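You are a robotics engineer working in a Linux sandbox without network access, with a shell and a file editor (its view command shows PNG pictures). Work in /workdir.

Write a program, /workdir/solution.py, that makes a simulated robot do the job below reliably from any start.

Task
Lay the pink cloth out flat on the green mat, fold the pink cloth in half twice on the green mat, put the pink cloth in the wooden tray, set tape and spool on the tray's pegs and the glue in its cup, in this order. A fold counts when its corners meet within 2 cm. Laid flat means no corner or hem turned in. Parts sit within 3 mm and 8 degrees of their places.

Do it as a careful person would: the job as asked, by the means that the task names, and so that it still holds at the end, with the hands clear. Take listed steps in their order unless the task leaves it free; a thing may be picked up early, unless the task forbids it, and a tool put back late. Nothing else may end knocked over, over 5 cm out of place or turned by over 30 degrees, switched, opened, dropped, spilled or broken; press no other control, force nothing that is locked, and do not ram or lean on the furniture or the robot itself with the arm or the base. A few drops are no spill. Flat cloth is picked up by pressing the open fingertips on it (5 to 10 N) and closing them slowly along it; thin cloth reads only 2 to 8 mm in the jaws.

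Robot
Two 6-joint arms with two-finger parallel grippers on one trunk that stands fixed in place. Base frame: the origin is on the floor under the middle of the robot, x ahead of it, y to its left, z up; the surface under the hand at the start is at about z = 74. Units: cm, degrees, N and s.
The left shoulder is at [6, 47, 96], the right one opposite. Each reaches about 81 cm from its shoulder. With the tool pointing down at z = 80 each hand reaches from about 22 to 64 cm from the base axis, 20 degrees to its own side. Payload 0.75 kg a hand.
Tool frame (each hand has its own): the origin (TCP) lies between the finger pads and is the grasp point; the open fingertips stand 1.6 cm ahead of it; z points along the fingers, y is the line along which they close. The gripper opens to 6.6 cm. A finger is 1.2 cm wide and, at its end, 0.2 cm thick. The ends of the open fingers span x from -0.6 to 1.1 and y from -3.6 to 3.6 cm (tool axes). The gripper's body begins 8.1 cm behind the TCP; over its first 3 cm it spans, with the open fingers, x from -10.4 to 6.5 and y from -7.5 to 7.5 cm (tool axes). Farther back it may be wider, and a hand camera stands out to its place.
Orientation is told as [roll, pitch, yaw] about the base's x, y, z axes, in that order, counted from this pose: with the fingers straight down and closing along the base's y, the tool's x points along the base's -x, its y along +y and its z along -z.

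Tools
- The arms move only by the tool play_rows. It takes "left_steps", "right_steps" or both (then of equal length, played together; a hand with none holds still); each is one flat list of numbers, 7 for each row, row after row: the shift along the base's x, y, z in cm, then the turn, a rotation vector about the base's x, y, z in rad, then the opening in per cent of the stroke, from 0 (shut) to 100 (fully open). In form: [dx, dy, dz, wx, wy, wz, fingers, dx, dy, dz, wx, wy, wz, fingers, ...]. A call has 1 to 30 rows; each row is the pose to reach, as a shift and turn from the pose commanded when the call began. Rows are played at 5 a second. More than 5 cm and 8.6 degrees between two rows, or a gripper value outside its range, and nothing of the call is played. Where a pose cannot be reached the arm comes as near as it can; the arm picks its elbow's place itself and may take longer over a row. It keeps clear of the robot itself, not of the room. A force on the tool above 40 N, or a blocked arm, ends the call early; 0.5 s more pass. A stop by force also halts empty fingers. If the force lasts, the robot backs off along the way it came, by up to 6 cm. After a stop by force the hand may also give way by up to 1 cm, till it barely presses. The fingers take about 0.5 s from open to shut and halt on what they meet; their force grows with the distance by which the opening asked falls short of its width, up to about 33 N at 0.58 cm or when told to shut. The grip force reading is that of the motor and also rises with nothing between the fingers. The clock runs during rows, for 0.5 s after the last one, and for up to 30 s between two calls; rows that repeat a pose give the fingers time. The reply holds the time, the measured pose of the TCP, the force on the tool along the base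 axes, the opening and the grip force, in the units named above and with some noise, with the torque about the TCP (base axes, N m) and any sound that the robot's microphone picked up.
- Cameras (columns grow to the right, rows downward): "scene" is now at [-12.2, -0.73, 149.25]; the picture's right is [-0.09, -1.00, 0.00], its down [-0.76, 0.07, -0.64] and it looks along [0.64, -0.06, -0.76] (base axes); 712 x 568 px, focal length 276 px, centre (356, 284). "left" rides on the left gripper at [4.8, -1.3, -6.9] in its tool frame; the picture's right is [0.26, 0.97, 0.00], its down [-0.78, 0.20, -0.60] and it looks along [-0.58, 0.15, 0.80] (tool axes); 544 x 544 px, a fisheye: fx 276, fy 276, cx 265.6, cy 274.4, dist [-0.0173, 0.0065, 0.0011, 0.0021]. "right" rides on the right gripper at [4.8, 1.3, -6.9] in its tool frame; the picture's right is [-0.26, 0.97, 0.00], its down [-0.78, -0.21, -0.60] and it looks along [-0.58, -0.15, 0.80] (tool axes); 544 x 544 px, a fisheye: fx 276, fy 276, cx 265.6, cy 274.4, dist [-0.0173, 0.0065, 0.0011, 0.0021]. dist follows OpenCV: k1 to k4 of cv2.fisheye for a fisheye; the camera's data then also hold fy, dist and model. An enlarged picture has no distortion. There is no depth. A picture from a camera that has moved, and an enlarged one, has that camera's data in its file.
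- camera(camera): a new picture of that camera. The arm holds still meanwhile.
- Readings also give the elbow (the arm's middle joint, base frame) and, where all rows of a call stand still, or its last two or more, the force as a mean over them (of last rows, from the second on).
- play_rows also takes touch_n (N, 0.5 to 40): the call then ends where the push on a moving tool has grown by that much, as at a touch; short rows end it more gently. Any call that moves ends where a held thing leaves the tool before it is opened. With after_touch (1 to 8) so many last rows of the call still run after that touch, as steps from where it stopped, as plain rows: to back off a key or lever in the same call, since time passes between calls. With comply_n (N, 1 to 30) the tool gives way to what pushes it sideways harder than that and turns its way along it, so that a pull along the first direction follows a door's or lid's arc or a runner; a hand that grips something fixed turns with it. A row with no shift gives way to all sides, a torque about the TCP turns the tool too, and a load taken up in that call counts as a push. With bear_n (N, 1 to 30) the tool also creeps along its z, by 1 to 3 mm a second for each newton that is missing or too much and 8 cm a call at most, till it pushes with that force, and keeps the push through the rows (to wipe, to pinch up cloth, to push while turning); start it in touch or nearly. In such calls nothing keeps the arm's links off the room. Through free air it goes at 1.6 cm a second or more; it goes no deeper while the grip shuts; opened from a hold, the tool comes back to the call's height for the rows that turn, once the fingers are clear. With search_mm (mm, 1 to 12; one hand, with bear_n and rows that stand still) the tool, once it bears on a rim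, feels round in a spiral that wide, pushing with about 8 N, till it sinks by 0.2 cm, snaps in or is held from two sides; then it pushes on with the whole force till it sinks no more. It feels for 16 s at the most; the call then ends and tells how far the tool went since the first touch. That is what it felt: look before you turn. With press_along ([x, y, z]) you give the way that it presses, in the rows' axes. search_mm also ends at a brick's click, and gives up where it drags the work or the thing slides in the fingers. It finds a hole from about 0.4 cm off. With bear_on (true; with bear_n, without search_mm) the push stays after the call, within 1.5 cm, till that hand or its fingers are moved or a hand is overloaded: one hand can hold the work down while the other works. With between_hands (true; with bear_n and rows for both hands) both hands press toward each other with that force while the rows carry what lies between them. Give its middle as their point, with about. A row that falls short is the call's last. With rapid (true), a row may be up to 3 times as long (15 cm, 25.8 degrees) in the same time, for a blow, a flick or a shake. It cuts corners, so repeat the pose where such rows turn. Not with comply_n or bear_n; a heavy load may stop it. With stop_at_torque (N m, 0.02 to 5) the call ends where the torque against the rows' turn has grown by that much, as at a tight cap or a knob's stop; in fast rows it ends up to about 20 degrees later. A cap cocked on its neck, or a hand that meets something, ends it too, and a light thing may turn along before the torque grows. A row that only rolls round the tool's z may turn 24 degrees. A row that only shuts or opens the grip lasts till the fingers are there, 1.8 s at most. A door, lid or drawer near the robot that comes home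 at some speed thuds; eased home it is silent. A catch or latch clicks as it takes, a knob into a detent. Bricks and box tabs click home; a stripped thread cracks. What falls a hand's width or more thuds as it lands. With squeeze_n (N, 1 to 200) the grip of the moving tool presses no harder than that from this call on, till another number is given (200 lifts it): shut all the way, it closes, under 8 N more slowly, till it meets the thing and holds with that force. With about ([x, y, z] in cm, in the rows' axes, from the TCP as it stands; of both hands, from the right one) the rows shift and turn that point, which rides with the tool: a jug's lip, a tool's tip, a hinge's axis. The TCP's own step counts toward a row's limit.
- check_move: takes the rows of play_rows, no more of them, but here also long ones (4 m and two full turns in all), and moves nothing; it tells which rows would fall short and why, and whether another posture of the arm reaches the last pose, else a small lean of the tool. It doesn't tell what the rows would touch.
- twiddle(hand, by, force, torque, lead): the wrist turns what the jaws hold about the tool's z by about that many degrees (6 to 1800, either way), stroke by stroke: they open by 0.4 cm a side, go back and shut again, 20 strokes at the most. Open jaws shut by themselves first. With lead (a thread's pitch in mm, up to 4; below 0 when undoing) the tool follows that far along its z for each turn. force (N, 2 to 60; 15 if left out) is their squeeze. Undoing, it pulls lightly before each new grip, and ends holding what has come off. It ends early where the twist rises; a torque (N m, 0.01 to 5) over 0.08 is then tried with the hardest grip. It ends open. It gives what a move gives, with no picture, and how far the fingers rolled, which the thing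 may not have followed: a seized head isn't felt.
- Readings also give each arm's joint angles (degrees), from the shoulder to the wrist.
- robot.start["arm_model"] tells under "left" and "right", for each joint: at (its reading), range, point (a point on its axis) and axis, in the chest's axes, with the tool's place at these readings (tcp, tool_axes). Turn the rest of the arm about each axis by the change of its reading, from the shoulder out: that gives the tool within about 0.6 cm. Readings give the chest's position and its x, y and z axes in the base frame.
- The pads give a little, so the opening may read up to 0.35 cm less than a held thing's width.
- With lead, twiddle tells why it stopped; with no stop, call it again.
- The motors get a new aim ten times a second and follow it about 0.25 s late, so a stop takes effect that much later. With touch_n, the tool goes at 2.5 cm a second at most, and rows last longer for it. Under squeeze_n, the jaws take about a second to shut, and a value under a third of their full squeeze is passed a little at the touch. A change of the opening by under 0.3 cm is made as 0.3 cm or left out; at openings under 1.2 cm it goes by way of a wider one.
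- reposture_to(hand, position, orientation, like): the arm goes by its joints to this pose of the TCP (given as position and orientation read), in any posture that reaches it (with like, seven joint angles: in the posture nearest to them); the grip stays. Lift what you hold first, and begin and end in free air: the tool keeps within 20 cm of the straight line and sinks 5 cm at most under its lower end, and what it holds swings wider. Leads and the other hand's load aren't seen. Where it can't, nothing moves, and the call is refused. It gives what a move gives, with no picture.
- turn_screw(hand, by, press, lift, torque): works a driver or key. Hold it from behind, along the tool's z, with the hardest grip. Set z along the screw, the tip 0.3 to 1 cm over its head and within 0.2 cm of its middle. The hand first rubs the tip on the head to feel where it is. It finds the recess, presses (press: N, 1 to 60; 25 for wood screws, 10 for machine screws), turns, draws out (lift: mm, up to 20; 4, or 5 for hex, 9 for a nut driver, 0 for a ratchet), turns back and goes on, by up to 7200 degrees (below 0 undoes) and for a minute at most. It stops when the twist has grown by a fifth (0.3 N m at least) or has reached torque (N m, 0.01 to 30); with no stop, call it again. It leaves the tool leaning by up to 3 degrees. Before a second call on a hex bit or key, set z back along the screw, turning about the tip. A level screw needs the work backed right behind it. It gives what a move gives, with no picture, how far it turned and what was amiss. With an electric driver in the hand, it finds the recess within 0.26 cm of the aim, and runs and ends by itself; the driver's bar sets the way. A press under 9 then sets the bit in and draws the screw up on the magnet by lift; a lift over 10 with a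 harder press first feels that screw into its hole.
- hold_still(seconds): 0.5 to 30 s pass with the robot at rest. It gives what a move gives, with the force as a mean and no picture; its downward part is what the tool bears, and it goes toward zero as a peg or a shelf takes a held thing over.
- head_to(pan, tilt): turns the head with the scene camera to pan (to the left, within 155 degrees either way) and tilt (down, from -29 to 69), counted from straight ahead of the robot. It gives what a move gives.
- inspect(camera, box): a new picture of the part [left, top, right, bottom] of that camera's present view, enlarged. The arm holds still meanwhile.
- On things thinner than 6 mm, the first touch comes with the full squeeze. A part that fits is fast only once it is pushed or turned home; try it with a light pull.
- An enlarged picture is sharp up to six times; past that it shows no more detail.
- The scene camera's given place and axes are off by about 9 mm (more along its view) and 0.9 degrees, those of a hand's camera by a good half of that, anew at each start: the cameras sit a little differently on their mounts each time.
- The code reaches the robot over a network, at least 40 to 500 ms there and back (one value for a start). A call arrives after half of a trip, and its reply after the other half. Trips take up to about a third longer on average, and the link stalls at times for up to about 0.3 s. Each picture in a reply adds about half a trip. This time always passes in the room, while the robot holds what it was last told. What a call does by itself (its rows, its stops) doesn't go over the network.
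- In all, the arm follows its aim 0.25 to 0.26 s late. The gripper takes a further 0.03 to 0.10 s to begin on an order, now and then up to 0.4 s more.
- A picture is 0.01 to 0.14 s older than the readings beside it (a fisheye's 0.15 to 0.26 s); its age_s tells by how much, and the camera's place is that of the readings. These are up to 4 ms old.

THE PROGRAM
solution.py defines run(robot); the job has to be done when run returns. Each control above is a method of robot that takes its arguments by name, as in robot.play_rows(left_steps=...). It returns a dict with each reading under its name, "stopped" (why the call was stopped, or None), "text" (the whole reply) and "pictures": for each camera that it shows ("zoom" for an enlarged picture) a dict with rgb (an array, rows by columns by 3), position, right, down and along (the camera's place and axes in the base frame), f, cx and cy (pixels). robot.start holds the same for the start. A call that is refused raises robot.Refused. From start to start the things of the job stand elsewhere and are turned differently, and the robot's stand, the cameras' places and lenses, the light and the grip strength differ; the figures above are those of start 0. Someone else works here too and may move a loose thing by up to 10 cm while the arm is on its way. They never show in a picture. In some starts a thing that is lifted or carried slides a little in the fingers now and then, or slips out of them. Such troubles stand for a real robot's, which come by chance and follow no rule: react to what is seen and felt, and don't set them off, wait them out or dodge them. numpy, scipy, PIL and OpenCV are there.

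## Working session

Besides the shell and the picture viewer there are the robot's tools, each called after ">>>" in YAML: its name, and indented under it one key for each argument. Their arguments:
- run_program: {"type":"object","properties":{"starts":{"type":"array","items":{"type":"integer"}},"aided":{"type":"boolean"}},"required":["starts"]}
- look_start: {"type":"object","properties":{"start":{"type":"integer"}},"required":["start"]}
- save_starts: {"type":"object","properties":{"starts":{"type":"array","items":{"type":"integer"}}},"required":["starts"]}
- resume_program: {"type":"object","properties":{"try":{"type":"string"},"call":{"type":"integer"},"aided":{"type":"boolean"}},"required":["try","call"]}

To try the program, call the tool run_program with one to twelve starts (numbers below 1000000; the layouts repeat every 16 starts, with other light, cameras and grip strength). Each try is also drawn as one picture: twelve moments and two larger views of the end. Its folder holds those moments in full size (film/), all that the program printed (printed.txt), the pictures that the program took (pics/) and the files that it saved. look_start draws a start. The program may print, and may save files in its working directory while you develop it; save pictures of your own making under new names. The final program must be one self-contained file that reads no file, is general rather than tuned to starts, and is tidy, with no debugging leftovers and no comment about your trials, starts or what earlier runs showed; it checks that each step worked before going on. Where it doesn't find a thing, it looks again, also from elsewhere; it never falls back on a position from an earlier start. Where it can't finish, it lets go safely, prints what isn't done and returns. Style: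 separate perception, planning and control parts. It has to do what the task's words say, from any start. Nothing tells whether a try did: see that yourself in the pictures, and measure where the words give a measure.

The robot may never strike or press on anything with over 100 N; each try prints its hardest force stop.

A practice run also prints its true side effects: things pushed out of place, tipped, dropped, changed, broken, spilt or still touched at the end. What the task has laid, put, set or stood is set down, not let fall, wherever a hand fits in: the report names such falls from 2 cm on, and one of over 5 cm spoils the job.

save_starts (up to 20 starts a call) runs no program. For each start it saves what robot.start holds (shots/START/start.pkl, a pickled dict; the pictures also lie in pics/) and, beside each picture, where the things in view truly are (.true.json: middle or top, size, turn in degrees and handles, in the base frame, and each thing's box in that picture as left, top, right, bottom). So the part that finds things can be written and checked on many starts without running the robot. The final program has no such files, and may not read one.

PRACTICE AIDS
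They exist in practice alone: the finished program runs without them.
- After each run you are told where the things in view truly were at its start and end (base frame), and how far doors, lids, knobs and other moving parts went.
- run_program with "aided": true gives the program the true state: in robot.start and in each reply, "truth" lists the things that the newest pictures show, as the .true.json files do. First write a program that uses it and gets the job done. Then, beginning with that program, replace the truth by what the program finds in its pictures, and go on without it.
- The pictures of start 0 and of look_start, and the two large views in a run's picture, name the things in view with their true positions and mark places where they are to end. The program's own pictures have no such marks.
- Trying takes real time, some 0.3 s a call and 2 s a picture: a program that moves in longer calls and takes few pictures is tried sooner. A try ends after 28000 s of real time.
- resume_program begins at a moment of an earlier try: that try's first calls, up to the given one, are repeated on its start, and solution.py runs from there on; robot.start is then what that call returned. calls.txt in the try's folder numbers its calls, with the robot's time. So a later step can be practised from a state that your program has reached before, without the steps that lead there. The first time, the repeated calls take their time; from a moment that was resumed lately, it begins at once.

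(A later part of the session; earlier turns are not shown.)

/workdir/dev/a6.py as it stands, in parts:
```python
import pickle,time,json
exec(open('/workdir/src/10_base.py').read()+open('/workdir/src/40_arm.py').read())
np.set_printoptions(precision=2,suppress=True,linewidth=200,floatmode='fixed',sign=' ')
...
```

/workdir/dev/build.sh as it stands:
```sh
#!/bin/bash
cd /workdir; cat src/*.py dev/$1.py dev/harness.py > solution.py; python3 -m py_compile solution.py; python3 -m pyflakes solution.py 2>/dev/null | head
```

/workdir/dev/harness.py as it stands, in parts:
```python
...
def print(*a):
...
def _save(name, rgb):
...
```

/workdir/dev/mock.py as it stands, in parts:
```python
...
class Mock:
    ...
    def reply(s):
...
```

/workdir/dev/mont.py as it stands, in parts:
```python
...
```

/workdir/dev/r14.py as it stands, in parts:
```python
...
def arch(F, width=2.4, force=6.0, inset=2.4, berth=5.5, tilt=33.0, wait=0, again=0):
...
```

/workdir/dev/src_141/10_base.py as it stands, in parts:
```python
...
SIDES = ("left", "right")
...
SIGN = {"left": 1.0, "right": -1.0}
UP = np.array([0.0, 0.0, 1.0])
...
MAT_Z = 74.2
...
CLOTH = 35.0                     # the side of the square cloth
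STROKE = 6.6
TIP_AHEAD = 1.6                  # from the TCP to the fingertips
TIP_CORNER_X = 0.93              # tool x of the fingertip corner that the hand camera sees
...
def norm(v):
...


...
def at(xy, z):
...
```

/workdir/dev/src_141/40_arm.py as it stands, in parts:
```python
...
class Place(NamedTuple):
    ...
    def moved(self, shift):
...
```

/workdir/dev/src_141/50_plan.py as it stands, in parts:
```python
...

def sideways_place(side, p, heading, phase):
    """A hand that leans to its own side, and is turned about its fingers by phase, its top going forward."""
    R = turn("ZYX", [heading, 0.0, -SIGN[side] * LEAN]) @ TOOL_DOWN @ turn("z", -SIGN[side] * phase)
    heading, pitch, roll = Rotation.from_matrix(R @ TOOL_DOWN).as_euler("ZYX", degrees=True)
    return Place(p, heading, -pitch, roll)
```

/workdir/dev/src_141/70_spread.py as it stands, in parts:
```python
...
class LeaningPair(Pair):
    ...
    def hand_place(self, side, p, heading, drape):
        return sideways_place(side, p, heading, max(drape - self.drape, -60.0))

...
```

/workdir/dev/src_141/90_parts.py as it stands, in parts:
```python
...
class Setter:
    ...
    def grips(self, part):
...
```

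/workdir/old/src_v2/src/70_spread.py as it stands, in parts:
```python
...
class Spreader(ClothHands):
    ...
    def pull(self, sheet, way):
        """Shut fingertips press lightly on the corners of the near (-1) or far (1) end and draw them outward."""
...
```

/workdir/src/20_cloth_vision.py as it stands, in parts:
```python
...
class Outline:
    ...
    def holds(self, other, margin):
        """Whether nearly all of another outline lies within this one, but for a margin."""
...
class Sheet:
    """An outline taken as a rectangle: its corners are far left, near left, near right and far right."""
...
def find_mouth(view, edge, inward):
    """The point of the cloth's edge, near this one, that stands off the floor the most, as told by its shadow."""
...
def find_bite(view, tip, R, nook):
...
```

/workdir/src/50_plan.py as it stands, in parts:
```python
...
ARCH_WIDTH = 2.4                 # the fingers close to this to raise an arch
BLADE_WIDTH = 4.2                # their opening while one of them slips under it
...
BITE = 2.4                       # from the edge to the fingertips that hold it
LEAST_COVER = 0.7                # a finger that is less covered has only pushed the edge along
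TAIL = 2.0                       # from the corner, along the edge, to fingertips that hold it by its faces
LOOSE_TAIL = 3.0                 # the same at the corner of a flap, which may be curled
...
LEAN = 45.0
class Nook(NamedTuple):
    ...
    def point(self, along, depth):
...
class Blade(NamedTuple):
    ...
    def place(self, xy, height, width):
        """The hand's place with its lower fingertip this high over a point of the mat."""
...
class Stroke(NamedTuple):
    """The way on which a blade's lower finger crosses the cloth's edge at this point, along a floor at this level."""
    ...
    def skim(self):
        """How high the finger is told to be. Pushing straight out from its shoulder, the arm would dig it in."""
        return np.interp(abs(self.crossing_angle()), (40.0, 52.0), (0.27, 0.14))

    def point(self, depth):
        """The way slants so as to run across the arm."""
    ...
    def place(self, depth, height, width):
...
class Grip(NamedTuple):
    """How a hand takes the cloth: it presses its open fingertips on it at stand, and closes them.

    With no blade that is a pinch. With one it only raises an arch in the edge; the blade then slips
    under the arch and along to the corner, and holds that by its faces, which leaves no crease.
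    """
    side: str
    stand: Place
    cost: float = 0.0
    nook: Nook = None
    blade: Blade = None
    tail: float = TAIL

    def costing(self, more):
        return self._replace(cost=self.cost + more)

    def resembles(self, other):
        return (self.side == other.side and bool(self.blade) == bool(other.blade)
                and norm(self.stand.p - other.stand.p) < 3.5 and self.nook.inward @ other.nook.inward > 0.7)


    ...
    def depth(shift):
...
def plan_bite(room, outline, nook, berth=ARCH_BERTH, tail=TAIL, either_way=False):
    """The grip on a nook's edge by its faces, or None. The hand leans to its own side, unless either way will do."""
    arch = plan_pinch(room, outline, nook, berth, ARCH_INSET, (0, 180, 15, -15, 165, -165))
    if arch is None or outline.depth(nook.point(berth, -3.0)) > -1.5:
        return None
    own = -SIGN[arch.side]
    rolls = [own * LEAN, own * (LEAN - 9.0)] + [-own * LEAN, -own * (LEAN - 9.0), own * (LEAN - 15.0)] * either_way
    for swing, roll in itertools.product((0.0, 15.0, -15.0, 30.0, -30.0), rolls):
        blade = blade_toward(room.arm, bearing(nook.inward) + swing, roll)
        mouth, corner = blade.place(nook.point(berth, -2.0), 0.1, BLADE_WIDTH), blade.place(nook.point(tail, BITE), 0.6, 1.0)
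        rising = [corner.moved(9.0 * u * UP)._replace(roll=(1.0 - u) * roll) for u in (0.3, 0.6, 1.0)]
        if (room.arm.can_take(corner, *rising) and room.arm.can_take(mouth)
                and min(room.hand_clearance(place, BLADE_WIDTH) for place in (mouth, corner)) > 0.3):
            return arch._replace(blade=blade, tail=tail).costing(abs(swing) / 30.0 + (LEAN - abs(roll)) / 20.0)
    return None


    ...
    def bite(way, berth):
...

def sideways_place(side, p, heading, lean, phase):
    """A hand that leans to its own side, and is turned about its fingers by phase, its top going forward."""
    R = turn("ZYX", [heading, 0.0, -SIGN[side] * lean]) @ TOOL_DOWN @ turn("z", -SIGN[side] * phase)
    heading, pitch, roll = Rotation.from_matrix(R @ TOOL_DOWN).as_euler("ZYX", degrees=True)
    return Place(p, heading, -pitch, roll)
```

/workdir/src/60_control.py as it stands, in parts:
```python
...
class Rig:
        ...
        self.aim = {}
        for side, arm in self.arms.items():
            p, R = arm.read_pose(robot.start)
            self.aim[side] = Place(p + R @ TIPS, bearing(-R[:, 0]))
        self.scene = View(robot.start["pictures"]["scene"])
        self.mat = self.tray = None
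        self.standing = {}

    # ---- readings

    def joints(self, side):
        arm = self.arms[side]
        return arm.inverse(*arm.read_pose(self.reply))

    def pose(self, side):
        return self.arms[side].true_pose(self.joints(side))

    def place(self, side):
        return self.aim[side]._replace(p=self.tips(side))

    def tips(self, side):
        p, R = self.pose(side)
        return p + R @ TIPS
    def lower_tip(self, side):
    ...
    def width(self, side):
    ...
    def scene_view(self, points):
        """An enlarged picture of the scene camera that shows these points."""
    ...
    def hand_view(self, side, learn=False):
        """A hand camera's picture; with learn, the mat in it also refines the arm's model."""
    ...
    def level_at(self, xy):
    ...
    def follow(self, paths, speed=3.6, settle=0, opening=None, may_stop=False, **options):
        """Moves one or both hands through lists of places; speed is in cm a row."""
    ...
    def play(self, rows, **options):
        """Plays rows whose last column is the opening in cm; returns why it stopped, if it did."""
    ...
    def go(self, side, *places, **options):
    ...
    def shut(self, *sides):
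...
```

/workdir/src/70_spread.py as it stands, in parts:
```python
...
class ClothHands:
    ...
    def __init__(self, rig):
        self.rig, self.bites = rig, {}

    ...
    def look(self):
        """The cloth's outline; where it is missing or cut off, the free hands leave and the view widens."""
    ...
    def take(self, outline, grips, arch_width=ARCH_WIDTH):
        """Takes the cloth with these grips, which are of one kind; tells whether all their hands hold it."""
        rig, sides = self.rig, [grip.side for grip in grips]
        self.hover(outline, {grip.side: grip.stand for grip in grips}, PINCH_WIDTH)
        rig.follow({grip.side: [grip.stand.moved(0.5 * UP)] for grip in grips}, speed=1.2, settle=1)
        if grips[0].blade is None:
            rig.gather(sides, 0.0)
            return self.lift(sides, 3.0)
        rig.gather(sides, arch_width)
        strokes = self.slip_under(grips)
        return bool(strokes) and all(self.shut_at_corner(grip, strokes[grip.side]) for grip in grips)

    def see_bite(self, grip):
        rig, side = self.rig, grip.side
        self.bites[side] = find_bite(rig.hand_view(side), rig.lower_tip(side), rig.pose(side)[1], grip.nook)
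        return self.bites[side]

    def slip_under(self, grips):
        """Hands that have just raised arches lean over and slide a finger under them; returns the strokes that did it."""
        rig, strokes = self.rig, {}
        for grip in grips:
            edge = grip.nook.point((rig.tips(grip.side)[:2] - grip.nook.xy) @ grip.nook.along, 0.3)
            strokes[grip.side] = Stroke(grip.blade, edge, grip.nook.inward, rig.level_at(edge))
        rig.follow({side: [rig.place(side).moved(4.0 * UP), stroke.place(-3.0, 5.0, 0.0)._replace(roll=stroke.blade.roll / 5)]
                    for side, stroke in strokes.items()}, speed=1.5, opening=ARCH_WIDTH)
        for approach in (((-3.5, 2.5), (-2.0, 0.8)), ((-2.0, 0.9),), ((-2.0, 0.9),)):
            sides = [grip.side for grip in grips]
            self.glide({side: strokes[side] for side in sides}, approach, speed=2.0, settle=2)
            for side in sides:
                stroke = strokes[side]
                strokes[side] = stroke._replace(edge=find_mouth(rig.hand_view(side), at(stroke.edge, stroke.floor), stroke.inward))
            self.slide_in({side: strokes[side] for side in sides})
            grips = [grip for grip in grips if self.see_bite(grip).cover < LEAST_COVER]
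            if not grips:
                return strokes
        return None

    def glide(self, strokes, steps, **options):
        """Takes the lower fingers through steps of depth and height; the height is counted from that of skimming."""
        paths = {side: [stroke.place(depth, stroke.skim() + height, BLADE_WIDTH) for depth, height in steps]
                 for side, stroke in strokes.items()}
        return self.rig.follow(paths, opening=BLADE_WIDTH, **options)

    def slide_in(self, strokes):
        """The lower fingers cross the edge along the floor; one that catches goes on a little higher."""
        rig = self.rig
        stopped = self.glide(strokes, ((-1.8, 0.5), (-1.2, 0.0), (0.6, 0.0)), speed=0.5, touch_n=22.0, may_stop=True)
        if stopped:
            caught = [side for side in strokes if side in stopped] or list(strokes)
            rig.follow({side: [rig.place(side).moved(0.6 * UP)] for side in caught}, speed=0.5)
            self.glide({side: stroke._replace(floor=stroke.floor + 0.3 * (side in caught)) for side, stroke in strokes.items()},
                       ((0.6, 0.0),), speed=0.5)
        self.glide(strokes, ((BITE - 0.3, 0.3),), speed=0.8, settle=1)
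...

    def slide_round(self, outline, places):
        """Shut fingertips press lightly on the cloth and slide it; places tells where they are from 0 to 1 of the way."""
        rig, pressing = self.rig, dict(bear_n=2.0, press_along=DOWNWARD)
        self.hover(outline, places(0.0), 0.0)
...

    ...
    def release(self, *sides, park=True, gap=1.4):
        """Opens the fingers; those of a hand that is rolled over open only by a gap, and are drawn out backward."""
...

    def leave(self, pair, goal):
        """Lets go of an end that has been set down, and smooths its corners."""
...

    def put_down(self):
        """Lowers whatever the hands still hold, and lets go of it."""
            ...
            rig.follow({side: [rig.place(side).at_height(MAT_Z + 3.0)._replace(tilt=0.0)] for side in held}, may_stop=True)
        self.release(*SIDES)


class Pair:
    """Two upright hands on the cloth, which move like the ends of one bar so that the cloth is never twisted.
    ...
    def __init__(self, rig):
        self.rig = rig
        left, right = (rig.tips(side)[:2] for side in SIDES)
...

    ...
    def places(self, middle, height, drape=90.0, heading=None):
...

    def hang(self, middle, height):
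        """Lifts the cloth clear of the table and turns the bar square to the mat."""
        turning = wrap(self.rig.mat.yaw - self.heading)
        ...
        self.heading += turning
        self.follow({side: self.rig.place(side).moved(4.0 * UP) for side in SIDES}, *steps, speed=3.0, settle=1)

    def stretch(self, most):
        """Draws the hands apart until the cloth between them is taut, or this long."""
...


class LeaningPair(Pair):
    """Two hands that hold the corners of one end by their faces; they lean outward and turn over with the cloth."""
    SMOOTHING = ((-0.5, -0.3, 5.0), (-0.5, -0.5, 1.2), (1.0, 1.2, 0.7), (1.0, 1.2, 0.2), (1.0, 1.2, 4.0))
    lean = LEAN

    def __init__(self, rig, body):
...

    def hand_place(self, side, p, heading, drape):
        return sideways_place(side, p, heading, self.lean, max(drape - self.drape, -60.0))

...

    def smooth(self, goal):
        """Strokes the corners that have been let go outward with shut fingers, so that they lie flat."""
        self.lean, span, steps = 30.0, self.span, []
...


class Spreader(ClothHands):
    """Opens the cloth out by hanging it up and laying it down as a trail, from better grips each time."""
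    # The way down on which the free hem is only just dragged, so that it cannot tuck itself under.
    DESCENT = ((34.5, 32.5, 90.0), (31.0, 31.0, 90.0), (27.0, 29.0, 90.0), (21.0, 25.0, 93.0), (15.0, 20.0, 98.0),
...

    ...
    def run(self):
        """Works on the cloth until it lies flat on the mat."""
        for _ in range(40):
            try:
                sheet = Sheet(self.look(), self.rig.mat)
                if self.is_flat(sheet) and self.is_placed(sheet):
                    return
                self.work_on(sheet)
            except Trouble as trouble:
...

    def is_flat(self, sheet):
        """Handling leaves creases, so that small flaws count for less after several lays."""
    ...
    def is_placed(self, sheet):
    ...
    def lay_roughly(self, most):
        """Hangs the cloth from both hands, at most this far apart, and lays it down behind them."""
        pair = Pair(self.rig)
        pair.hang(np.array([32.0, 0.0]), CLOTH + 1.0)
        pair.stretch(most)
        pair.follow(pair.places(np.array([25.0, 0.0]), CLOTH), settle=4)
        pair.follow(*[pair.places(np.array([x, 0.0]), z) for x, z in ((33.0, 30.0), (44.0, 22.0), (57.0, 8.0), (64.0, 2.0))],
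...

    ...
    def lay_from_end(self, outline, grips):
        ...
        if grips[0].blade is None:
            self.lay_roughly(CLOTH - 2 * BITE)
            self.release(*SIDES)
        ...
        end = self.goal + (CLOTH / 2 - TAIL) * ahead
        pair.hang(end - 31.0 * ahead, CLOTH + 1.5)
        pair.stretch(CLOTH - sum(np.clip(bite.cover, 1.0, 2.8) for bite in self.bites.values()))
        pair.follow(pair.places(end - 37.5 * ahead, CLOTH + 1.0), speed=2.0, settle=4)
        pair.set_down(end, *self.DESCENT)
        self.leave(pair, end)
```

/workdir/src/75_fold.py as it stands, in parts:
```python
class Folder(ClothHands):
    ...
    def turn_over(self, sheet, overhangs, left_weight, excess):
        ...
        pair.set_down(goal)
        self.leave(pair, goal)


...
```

```bash
cd /workdir; d=$(ls -d runs/143_*); cut -c1-220 $d/log.txt; python3 dev/mont.py /tmp/m.png 4 450 $d/d*hang.jpg
```

```text
[1 144s] 141 exp_stretch(rig) 08:13:00
[2 144s] start d001_hang.jpg span 24.5 [[0.0, 0.1, -4.7], [-0.7, 0.0, -4.6]] [0.17, 0.15]
[3 145s] slack  span 21.0 [[-2.7, 3.8, -1.8], [-0.3, -1.2, 2.0]] [0.17, 0.15]
[4 146s]    STOP stopped in row 1 (left hand): the force on the tool changed by as much as was asked; the commanded pose now lies on the row's line, as far along as the tool got
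[5 146s] touch 4.0 d002_hang.jpg span 21.0 [[-4.7, 7.5, -6.7], [4.7, 6.2, 5.6]] [0.17, 0.15]
[6 148s] slack  span 21.1 [[-4.2, 5.9, -3.1], [-2.3, -1.5, -0.9]] [0.17, 0.15]
[7 149s]    STOP stopped in row 1 (right hand): the force on the tool changed by as much as was asked; the commanded pose now lies on the row's line, as far along as the tool got
[8 149s] touch 6.0 d003_hang.jpg span 21.2 [[-5.1, 7.6, -6.6], [-3.6, -5.0, -4.3]] [0.17, 0.15]
[9 150s] slack  span 20.9 [[-5.1, 6.2, -4.8], [-6.6, -9.5, -7.5]] [0.17, 0.15]
[10 151s]    STOP stopped in row 2 (left hand): the force on the tool changed by as much as was asked; the commanded pose now lies on the row's line, as far along as the tool got
[11 151s] touch 9.0 d004_hang.jpg span 21.1 [[-4.9, 5.0, -6.0], [-4.0, -6.0, -6.4]] [0.17, 0.15]
[13 154s] slack  span 15.5 [[1.5, -1.2, 3.8], [8.7, 11.8, 5.0]] [0.17, 0.15]
[14 155s] step 0  span 16.1 [[7.8, -14.2, 9.8], [10.0, 15.9, 5.6]] [0.17, 0.15]
[15 157s] step 1  span 17.4 [[8.1, -11.7, 7.5], [9.6, 12.1, 7.6]] [0.17, 0.15]
[16 158s] step 2  span 18.4 [[7.7, -11.8, 7.0], [5.5, 7.3, 2.2]] [0.17, 0.15]
[17 160s] step 3  span 19.2 [[8.2, -12.1, 5.9], [8.6, 12.1, 7.4]] [0.17, 0.15]
[18 161s] step 4  span 20.3 [[8.0, -11.9, 6.5], [8.6, 10.5, 6.4]] [0.17, 0.15]
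[19 163s] step 5  span 21.2 [[8.3, -11.4, 6.5], [7.8, 10.9, 6.8]] [0.17, 0.15]
[20 164s] step 6  span 22.4 [[7.5, -11.4, 5.3], [9.0, 11.9, 7.0]] [0.17, 0.15]
[21 166s] step 7  span 23.5 [[6.0, -8.8, 5.0], [7.1, 10.0, 6.3]] [0.17, 0.15]
[21 166s] 08:13:55
[21 166s] real time 345
```

View /tmp/m.png

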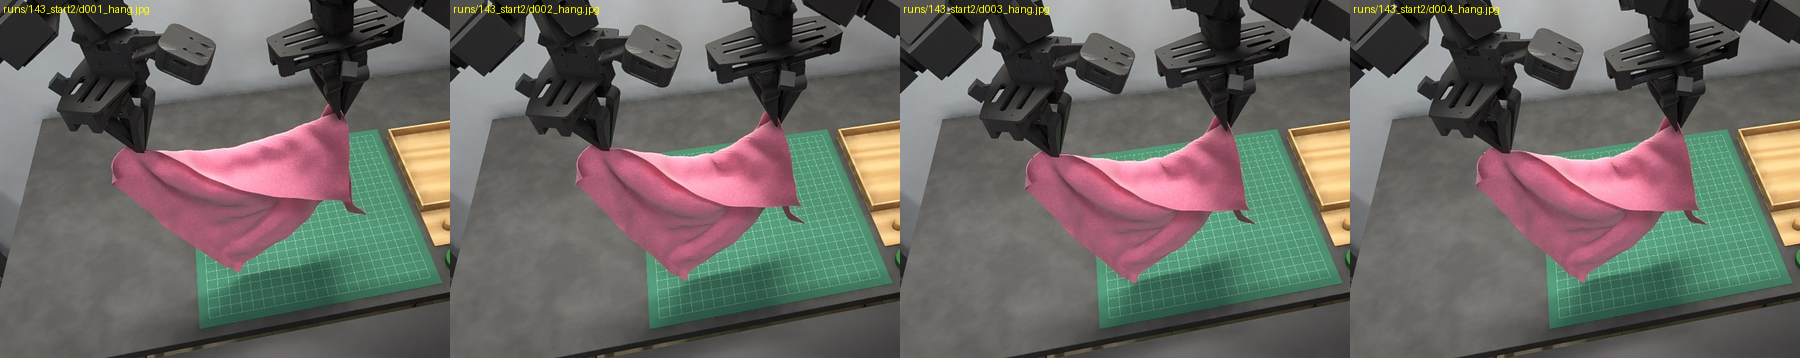

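```bash
cd /workdir; cat >> dev/r14.py <<'E'

def exp_stretch2(rig):
    pair = Pair(rig); mid = np.array([32.0, 0.0]); z = CLOTH + 1.0
    def span(): return norm(rig.tips("left") - rig.tips("right"))
    def show(text, pic=False):
        n = _save("hang", rig.scene_view([at(mid + [i, j], k) for i in (-5, 8) for j in (-25, 25) for k in (85, 114)]).rgb) if pic else ""
        print(text, n, "span %.1f" % span(), [rig.reply[s + "_wrist_force"] for s in SIDES], [rig.width(s) for s in SIDES])
    def to(span, **k):
        pair.span = span; p = pair.places(mid, z)
        return rig.follow({s: [p[s]] for s in SIDES}, may_stop=True, **k)
    for touch in (5.0, 8.0):
        to(20.0, speed=2.0); to(21.5, speed=0.4); show("slack")
        r = to(40.0, speed=0.5, touch_n=touch); show("touch %s" % touch, True)
        if not all(rig.holds(s) for s in SIDES): return
    to(20.0, speed=2.0); to(21.5, speed=0.4); show("slack")
    for k in range(12):
        rig.play({s: [[0, SIGN[s] * d, 0, 0, 0, 0, 0] for d in (0.3, 0.6, 0.6)] for s in SIDES}); show("step %d" % k)
        if max(abs(rig.reply[s + "_wrist_force"][1]) for s in SIDES) > 24: break
    show("end", True)
E
echo "141 exp_stretch2(rig)" > dev/queue; dev/build.sh r14
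```

```text
(no output)
```

>>> resume_program:
  try: "141_start2"
  call: 62
  aided: true

```text
start 2: the program ran to its end; ended at 177 s after 24 calls; force stops 0; side effects: kit cloth is still touched; picture: runs/144_start2/film.png
truly, at the start (base frame, cm): pink cloth middle [48.4, 31.3, 76.6], its own corners [[42.0, 41.1, 74.6], [41.3, 31.9, 75.2], [39.2, 21.7, 75.8], [56.8, 34.5, 74.1]], 26% lying open; green mat top [49.0, -10.0, 74.2], turned -90.0 degrees; wooden tray top [56.0, -47.0, 74.5], turned -90.0 degrees; narrow green tape roll middle [30.1, -37.9, 74.8], turned 178.0 degrees; copper wire spool middle [27.9, -45.9, 76.0], turned -173.0 degrees; small white glue bottle middle [29.2, -61.4, 78.7], turned -124.0 degrees; wooden tray middle [51.5, -47.0, 75.7], turned -90.0 degrees
truly, at the end (base frame, cm): pink cloth middle [32.7, -3.2, 100.7], its own corners [[23.8, -11.5, 107.5], [35.1, -24.2, 93.4], [31.9, 5.8, 79.9], [30.3, 18.7, 106.8]], 22% lying open; wooden tray top [56.0, -47.0, 74.5], turned -90.0 degrees; narrow green tape roll middle [30.1, -37.9, 74.8], turned 178.0 degrees; copper wire spool middle [27.9, -45.9, 76.0], turned -173.0 degrees; small white glue bottle middle [29.2, -61.4, 78.7], turned -124.0 degrees
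```

```bash
cd /workdir; d=$(ls -d runs/144_*); cut -c1-220 $d/log.txt; python3 dev/mont.py /tmp/m.png 3 550 $d/d*hang.jpg
```

```text
[1 144s] 141 exp_stretch2(rig) 08:15:00
[3 146s] slack  span 21.3 [[8.6, -12.9, 8.3], [8.4, 12.6, 6.9]] [0.17, 0.15]
[4 150s]    STOP stopped in row 17 (right hand): the force on the tool changed by as much as was asked; the commanded pose now lies on the row's line, as far along as the tool got
[5 150s] touch 5.0 d001_hang.jpg span 32.7 [[-5.1, 2.9, -6.2], [-5.8, -2.4, -6.7]] [0.17, 0.17]
[7 154s] slack  span 21.2 [[8.1, -11.6, 6.7], [8.1, 10.7, 5.7]] [0.17, 0.15]
[8 158s]    STOP stopped in row 18 (left hand): the force on the tool changed by as much as was asked; the commanded pose now lies on the row's line, as far along as the tool got
[9 158s] touch 8.0 d002_hang.jpg span 33.2 [[-5.1, 1.7, -5.4], [-6.4, -1.1, -4.9]] [0.17, 0.17]
[11 161s] slack  span 21.0 [[7.6, -12.1, 7.1], [7.2, 11.4, 5.6]] [0.17, 0.15]
[12 162s] step 0  span 22.1 [[8.6, -11.9, 8.2], [8.0, 10.0, 6.8]] [0.17, 0.15]
[13 163s] step 1  span 23.4 [[7.8, -11.7, 7.1], [9.1, 10.2, 6.6]] [0.17, 0.15]
[14 165s] step 2  span 24.7 [[7.8, -10.9, 7.1], [8.3, 9.6, 7.1]] [0.17, 0.15]
[15 166s] step 3  span 25.6 [[7.0, -10.9, 7.2], [7.3, 9.3, 5.7]] [0.17, 0.15]
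[16 167s] step 4  span 26.9 [[7.7, -10.1, 6.1], [7.8, 9.3, 6.2]] [0.17, 0.15]
[17 169s] step 5  span 28.1 [[7.3, -9.8, 6.7], [7.1, 9.4, 6.0]] [0.17, 0.15]
[18 170s] step 6  span 29.4 [[7.0, -10.5, 5.3], [7.6, 8.7, 5.6]] [0.17, 0.15]
[19 171s] step 7  span 30.5 [[6.6, -9.9, 5.8], [7.2, 10.0, 7.2]] [0.17, 0.15]
[20 172s] step 8  span 31.5 [[7.4, -10.6, 5.9], [6.9, 8.9, 5.6]] [0.17, 0.15]
[21 174s] step 9  span 32.3 [[6.3, -12.0, 5.5], [7.0, 10.8, 5.4]] [0.17, 0.17]
[22 175s] step 10  span 33.0 [[7.0, -13.9, 5.2], [4.4, 9.8, 2.0]] [0.17, 0.17]
[23 176s] step 11  span 33.6 [[7.6, -15.1, 4.9], [6.9, 14.1, 4.6]] [0.17, 0.18]
[24 176s] end d003_hang.jpg span 33.6 [[7.6, -15.1, 4.9], [6.9, 14.1, 4.6]] [0.17, 0.18]
[24 176s] 08:16:15
[24 176s] real time 94
```

View /tmp/m.png

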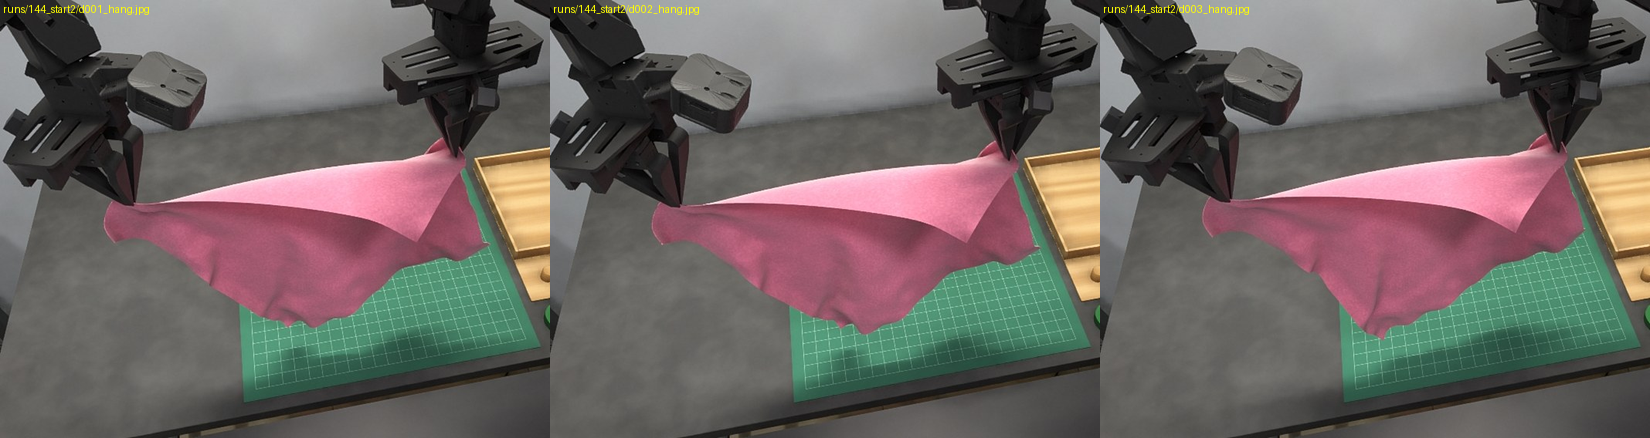

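```bash
cd /workdir; cp -r src dev/src_142; python3 - <<'E'
import re
def sub(path, old, new, n=1):
    s = open(path).read(); assert s.count(old) >= 1, (path, old[:50]); open(path, 'w').write(s.replace(old, new) if n == 0 else s.replace(old, new, n))
def between(path, a, b, new):
    s = open(path).read(); i = s.index(a); j = s.index(b, i); open(path, 'w').write(s[:i] + new + s[j:])
P = 'src/70_spread.py'
sub(P, '''        strokes = self.slip_under(grips)
        return bool(strokes) and all(''', '''        strokes = self.slip_under(grips)
        return all(''')
between(P, '    def see_bite(', '    def slide_round(', '''    def see_bite(self, grip):
        rig, side = self.rig, grip.side
        return find_bite(rig.hand_view(side), rig.lower_tip(side), rig.pose(side)[1], grip.nook)

    def slip_under(self, grips):
        """Hands that have just raised arches lean over and slide a finger under them; returns their strokes."""
        rig, strokes = self.rig, {}
        for side, nook, blade in ((grip.side, grip.nook, grip.blade) for grip in grips):
            edge = nook.point((rig.tips(side)[:2] - nook.xy) @ nook.along, 0.3)
            floor = max(rig.level_at(edge), rig.level_at(edge + BITE * nook.inward))
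            strokes[side] = Stroke(blade, edge, nook.inward, floor)
        rig.follow({side: [rig.place(side).moved(4.0 * UP), stroke.place(-3.0, 5.0, 0.0)._replace(roll=stroke.blade.roll / 5)]
                    for side, stroke in strokes.items()}, speed=1.5, opening=ARCH_WIDTH)
        self.glide(strokes, ((-3.5, 2.5), (-2.0, 0.7)), speed=2.0, settle=2)
        if grips[0].exact or AIM_LOOSE:
            strokes = {side: stroke._replace(edge=find_mouth(rig.hand_view(side), at(stroke.edge, stroke.floor), stroke.inward))
                       for side, stroke in strokes.items()}
        self.slide_in(strokes)
        return strokes

    def glide(self, strokes, steps, **options):
        """Takes the lower fingers through steps of depth and height; the height is counted from that of skimming."""
        paths = {side: [stroke.place(depth, stroke.skim() + height, BLADE_WIDTH) for depth, height in steps]
                 for side, stroke in strokes.items()}
        return self.rig.follow(paths, opening=BLADE_WIDTH, **options)

    def slide_in(self, strokes):
        """The lower fingers cross the edge along the floor; one that catches goes on a little higher."""
        rig = self.rig
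        stopped = self.glide(strokes, ((-1.8, 0.5), (-1.2, 0.0), (0.6, 0.0)), speed=0.5, touch_n=22.0, may_stop=True)
        if stopped:
            caught = [side for side in strokes if side in stopped] or list(strokes)
            rig.follow({side: [rig.place(side).moved(0.8 * UP)] for side in caught}, speed=0.5)
            strokes = {side: stroke._replace(floor=stroke.floor + 0.3 * (side in caught)) for side, stroke in strokes.items()}
            self.glide(strokes, ((0.6, 0.0),), speed=0.5, may_stop=True)
        self.glide(strokes, ((BITE - 0.3, 0.25),), speed=0.8, settle=1)

    def shut_at_corner(self, grip, stroke):
        """Slides a finger along under the edge till the tail is short enough, and shuts the hand there.

        That pushes the arch ahead of it, which may lengthen the tail; so a grip that has to be exact looks twice.
        """
        rig, side, nook, floor = self.rig, grip.side, grip.nook, stroke.floor - MAT_Z
        xy = stroke.point(BITE - 0.3) + 0.3 * nook.inward
        sweep = (xy - nook.xy) @ nook.along - grip.tail
        if grip.exact:
            sweep = np.clip(self.see_bite(grip).tail - TAIL, sweep - 1.2, sweep + 1.0)
        xy = xy - sweep * nook.along
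        rig.go(side, grip.blade.place(xy, floor + 0.6, BLADE_WIDTH), speed=0.8, settle=1)
        sweep = self.see_bite(grip).tail - TAIL - 0.2 if grip.exact else 0.0
        if sweep > 0.5:
            xy = xy - min(sweep, 2.5) * nook.along
            rig.go(side, grip.blade.place(xy, floor + 0.6, BLADE_WIDTH), speed=0.8, settle=1)
        rig.go(side, *[grip.blade.place(xy, floor + 0.8, width) for width in (2.0, 1.0)], opening=2.0, speed=0.8)
        rig.shut(side)
        return rig.holds(side)

''')
sub(P, 'self.rig, self.bites = rig, {}', 'self.rig = rig')
between(P, '    def leave(', '    def put_down(', '')
between(P, '    def stretch(', 'class LeaningPair', '''    def stretch(self, middle, height, most):
        """Draws the hands apart until the cloth between them is taut, or this long.

        A first short move takes up the joints' friction, which would pass for the cloth's pull.
        """
        rig = self.rig
        for span, options in ((self.span + 1.2, {}), (most, {"touch_n": 5.0})):
            if self.span < most - 0.3:
                self.span = min(span, most)
                paths = {side: [place] for side, place in self.places(middle, height).items()}
                if rig.follow(paths, speed=0.45, may_stop=True, **options):
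                    self.span = norm(rig.tips("left") - rig.tips("right")) - 0.7
                    return


''')
sub(P, '''    def hang(self, middle, height):
        """Lifts the cloth clear of the table and turns the bar square to the mat."""''', '''    def hang(self, middle, height, most):
        """Lifts the cloth clear of the table, turns the bar square to the mat, and draws the cloth taut."""''')
sub(P, '''*steps, speed=3.0, settle=1)
''', '''*steps, speed=3.0, settle=1)
        self.stretch(middle, height, most)
''')
sub(P, '''    SMOOTHING = ((-0.5, -0.3, 5.0), (-0.5, -0.5, 1.2), (1.0, 1.2, 0.7), (1.0, 1.2, 0.2), (1.0, 1.2, 4.0))
    lean = LEAN
''', '')
sub(P, 'heading, self.lean, max(', 'heading, max(')
between(P, '\n    def smooth(', '\n\nclass Spreader', '')
sub(P, '''        pair.hang(np.array([32.0, 0.0]), CLOTH + 1.0)
        pair.stretch(most)
''', '''        pair.hang(np.array([32.0, 0.0]), CLOTH + 1.0, most)
''')
sub(P, '''        pair.hang(end - 31.0 * ahead, CLOTH + 1.5)
        pair.stretch(CLOTH - sum(np.clip(bite.cover, 1.0, 2.8) for bite in self.bites.values()))
''', '''        pair.hang(end - 31.0 * ahead, CLOTH + 1.5, CLOTH - 2.5)
''')
sub(P, 'self.lay_roughly(CLOTH - 2 * BITE)', 'self.lay_roughly(CLOTH - 2.5)')
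sub(P, 'self.leave(pair, end)', 'self.release(*SIDES)')
sub(P, '''        for _ in range(40):
            try:
                sheet = Sheet(self.look(), self.rig.mat)
                if self.is_flat(sheet) and self.is_placed(sheet):
                    return
''', '''        for _ in range(60):
            try:
                sheet = Sheet(self.look(), self.rig.mat)
                if self.is_flat(sheet) and self.is_placed(sheet):
                    return
                if self.rig.haste() > 1.0:
                    break
''')
sub('src/75_fold.py', 'self.leave(pair, goal)', 'self.release(*SIDES)')
P = 'src/50_plan.py'
sub(P, '''LEAST_COVER = 0.7                # a finger that is less covered has only pushed the edge along
''', 'AIM_LOOSE = True\n')
sub(P, '(0.27, 0.14)', '(0.35, 0.17)')
sub(P, '''    tail: float = TAIL

''', '''    tail: float = TAIL
    exact: bool = False          # whether the hand camera is to guide it to the corner

''')
sub(P, '''    own = -SIGN[arch.side]
''', '''    own, exact = -SIGN[arch.side], tail == TAIL
    tail = next((t for t in np.arange(tail, berth, 0.3) if outline.depth(nook.point(t, BITE)) > 1.3), berth)
''')
sub(P, 'arch._replace(blade=blade, tail=tail)', 'arch._replace(blade=blade, tail=tail, exact=exact)')
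sub(P, 'def sideways_place(side, p, heading, lean, phase)', 'def sideways_place(side, p, heading, phase)')
sub(P, '-SIGN[side] * lean]', '-SIGN[side] * LEAN]')
sub('src/60_control.py', '''    # ---- readings

''', '''    # ---- readings

    def haste(self):
        """The share that has been used of the time allowed for the cloth."""
        return self.reply["t"] / CLOTH_TIME

''')
sub('src/10_base.py', 'STROKE = 6.6\n', 'CLOTH_TIME = 2600.0              # seconds after which no new try at the cloth is begun\nSTROKE = 6.6\n')
E
sed -n '/^class LeaningPair/,/^class Spreader/p' src/70_spread.py; cd runs/141_start7; python3 ../../dev/mont.py /tmp/m.png 3 500 d025*.jpg d026*.jpg ../141_start6/d03[01]*.jpg ../141_start9/d03[12]*.jpg; grep -A3 "STOWED False gap 2.7" log.txt | head -3 | cut -c1-200; grep "look d02[56]" log.txt; grep SURVEY log.txt | sed -n 3p | cut -c1-100
```

```text
class LeaningPair(Pair):
    """Two hands that hold the corners of one end by their faces; they lean outward and turn over with the cloth."""

    def __init__(self, rig, body):
        """Body is the way along the side hems from the corners that are held."""
        super().__init__(rig)
        self.drape = 0.0 if toward(self.heading) @ body > 0 else 180.0

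    def hand_place(self, side, p, heading, drape):
        return sideways_place(side, p, heading, max(drape - self.drape, -60.0))

    def advance(self, goal, *steps, **options):
        """Goes forward and down; each step tells how far short of the goal the held end is, its height and its drape."""
        self.follow(*[self.places(goal - short * toward(self.heading), height, drape) for short, height, drape in steps],
                    settle=1, **options)

    def set_down(self, goal, *steps):
        self.advance(goal, *steps, (0.5, 3.0, 160.0), speed=1.7)
        self.advance(goal, (0.0, 1.8, 160.0), speed=1.0)


class Spreader(ClothHands):
[186 413s] STOWED False gap 2.7 [[-1.0, -0.8, -0.2], [1.2, 0.8, 0.2], [-0.6, -0.6, -0.2], [0.6, 0.5, 0.2]]
[186 413s] STAGE take_packet [6.21, 6.16]
[186 413s] stowing: the packet's corner is not free
[185 413s]   look d025_scene.jpg cover 0.26 [[49.9, -38.7, 74.9], [51.1, -37.6, 75.3], [49.5, -38.9, 74.9], [51.7, -37.3, 75.3]] 0.24
[186 413s]   look d026_scene.jpg cover 0.25 [[49.9, -38.7, 74.9], [51.1, -37.6, 75.3], [49.5, -38.9, 74.9], [51.7, -37.3, 75.3]] 0.24
[183 413s] SURVEY Frame(origin=array([ 56.1 , -44.86]), yaw=np.float64(0.46370346209703756)) [('tape
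```

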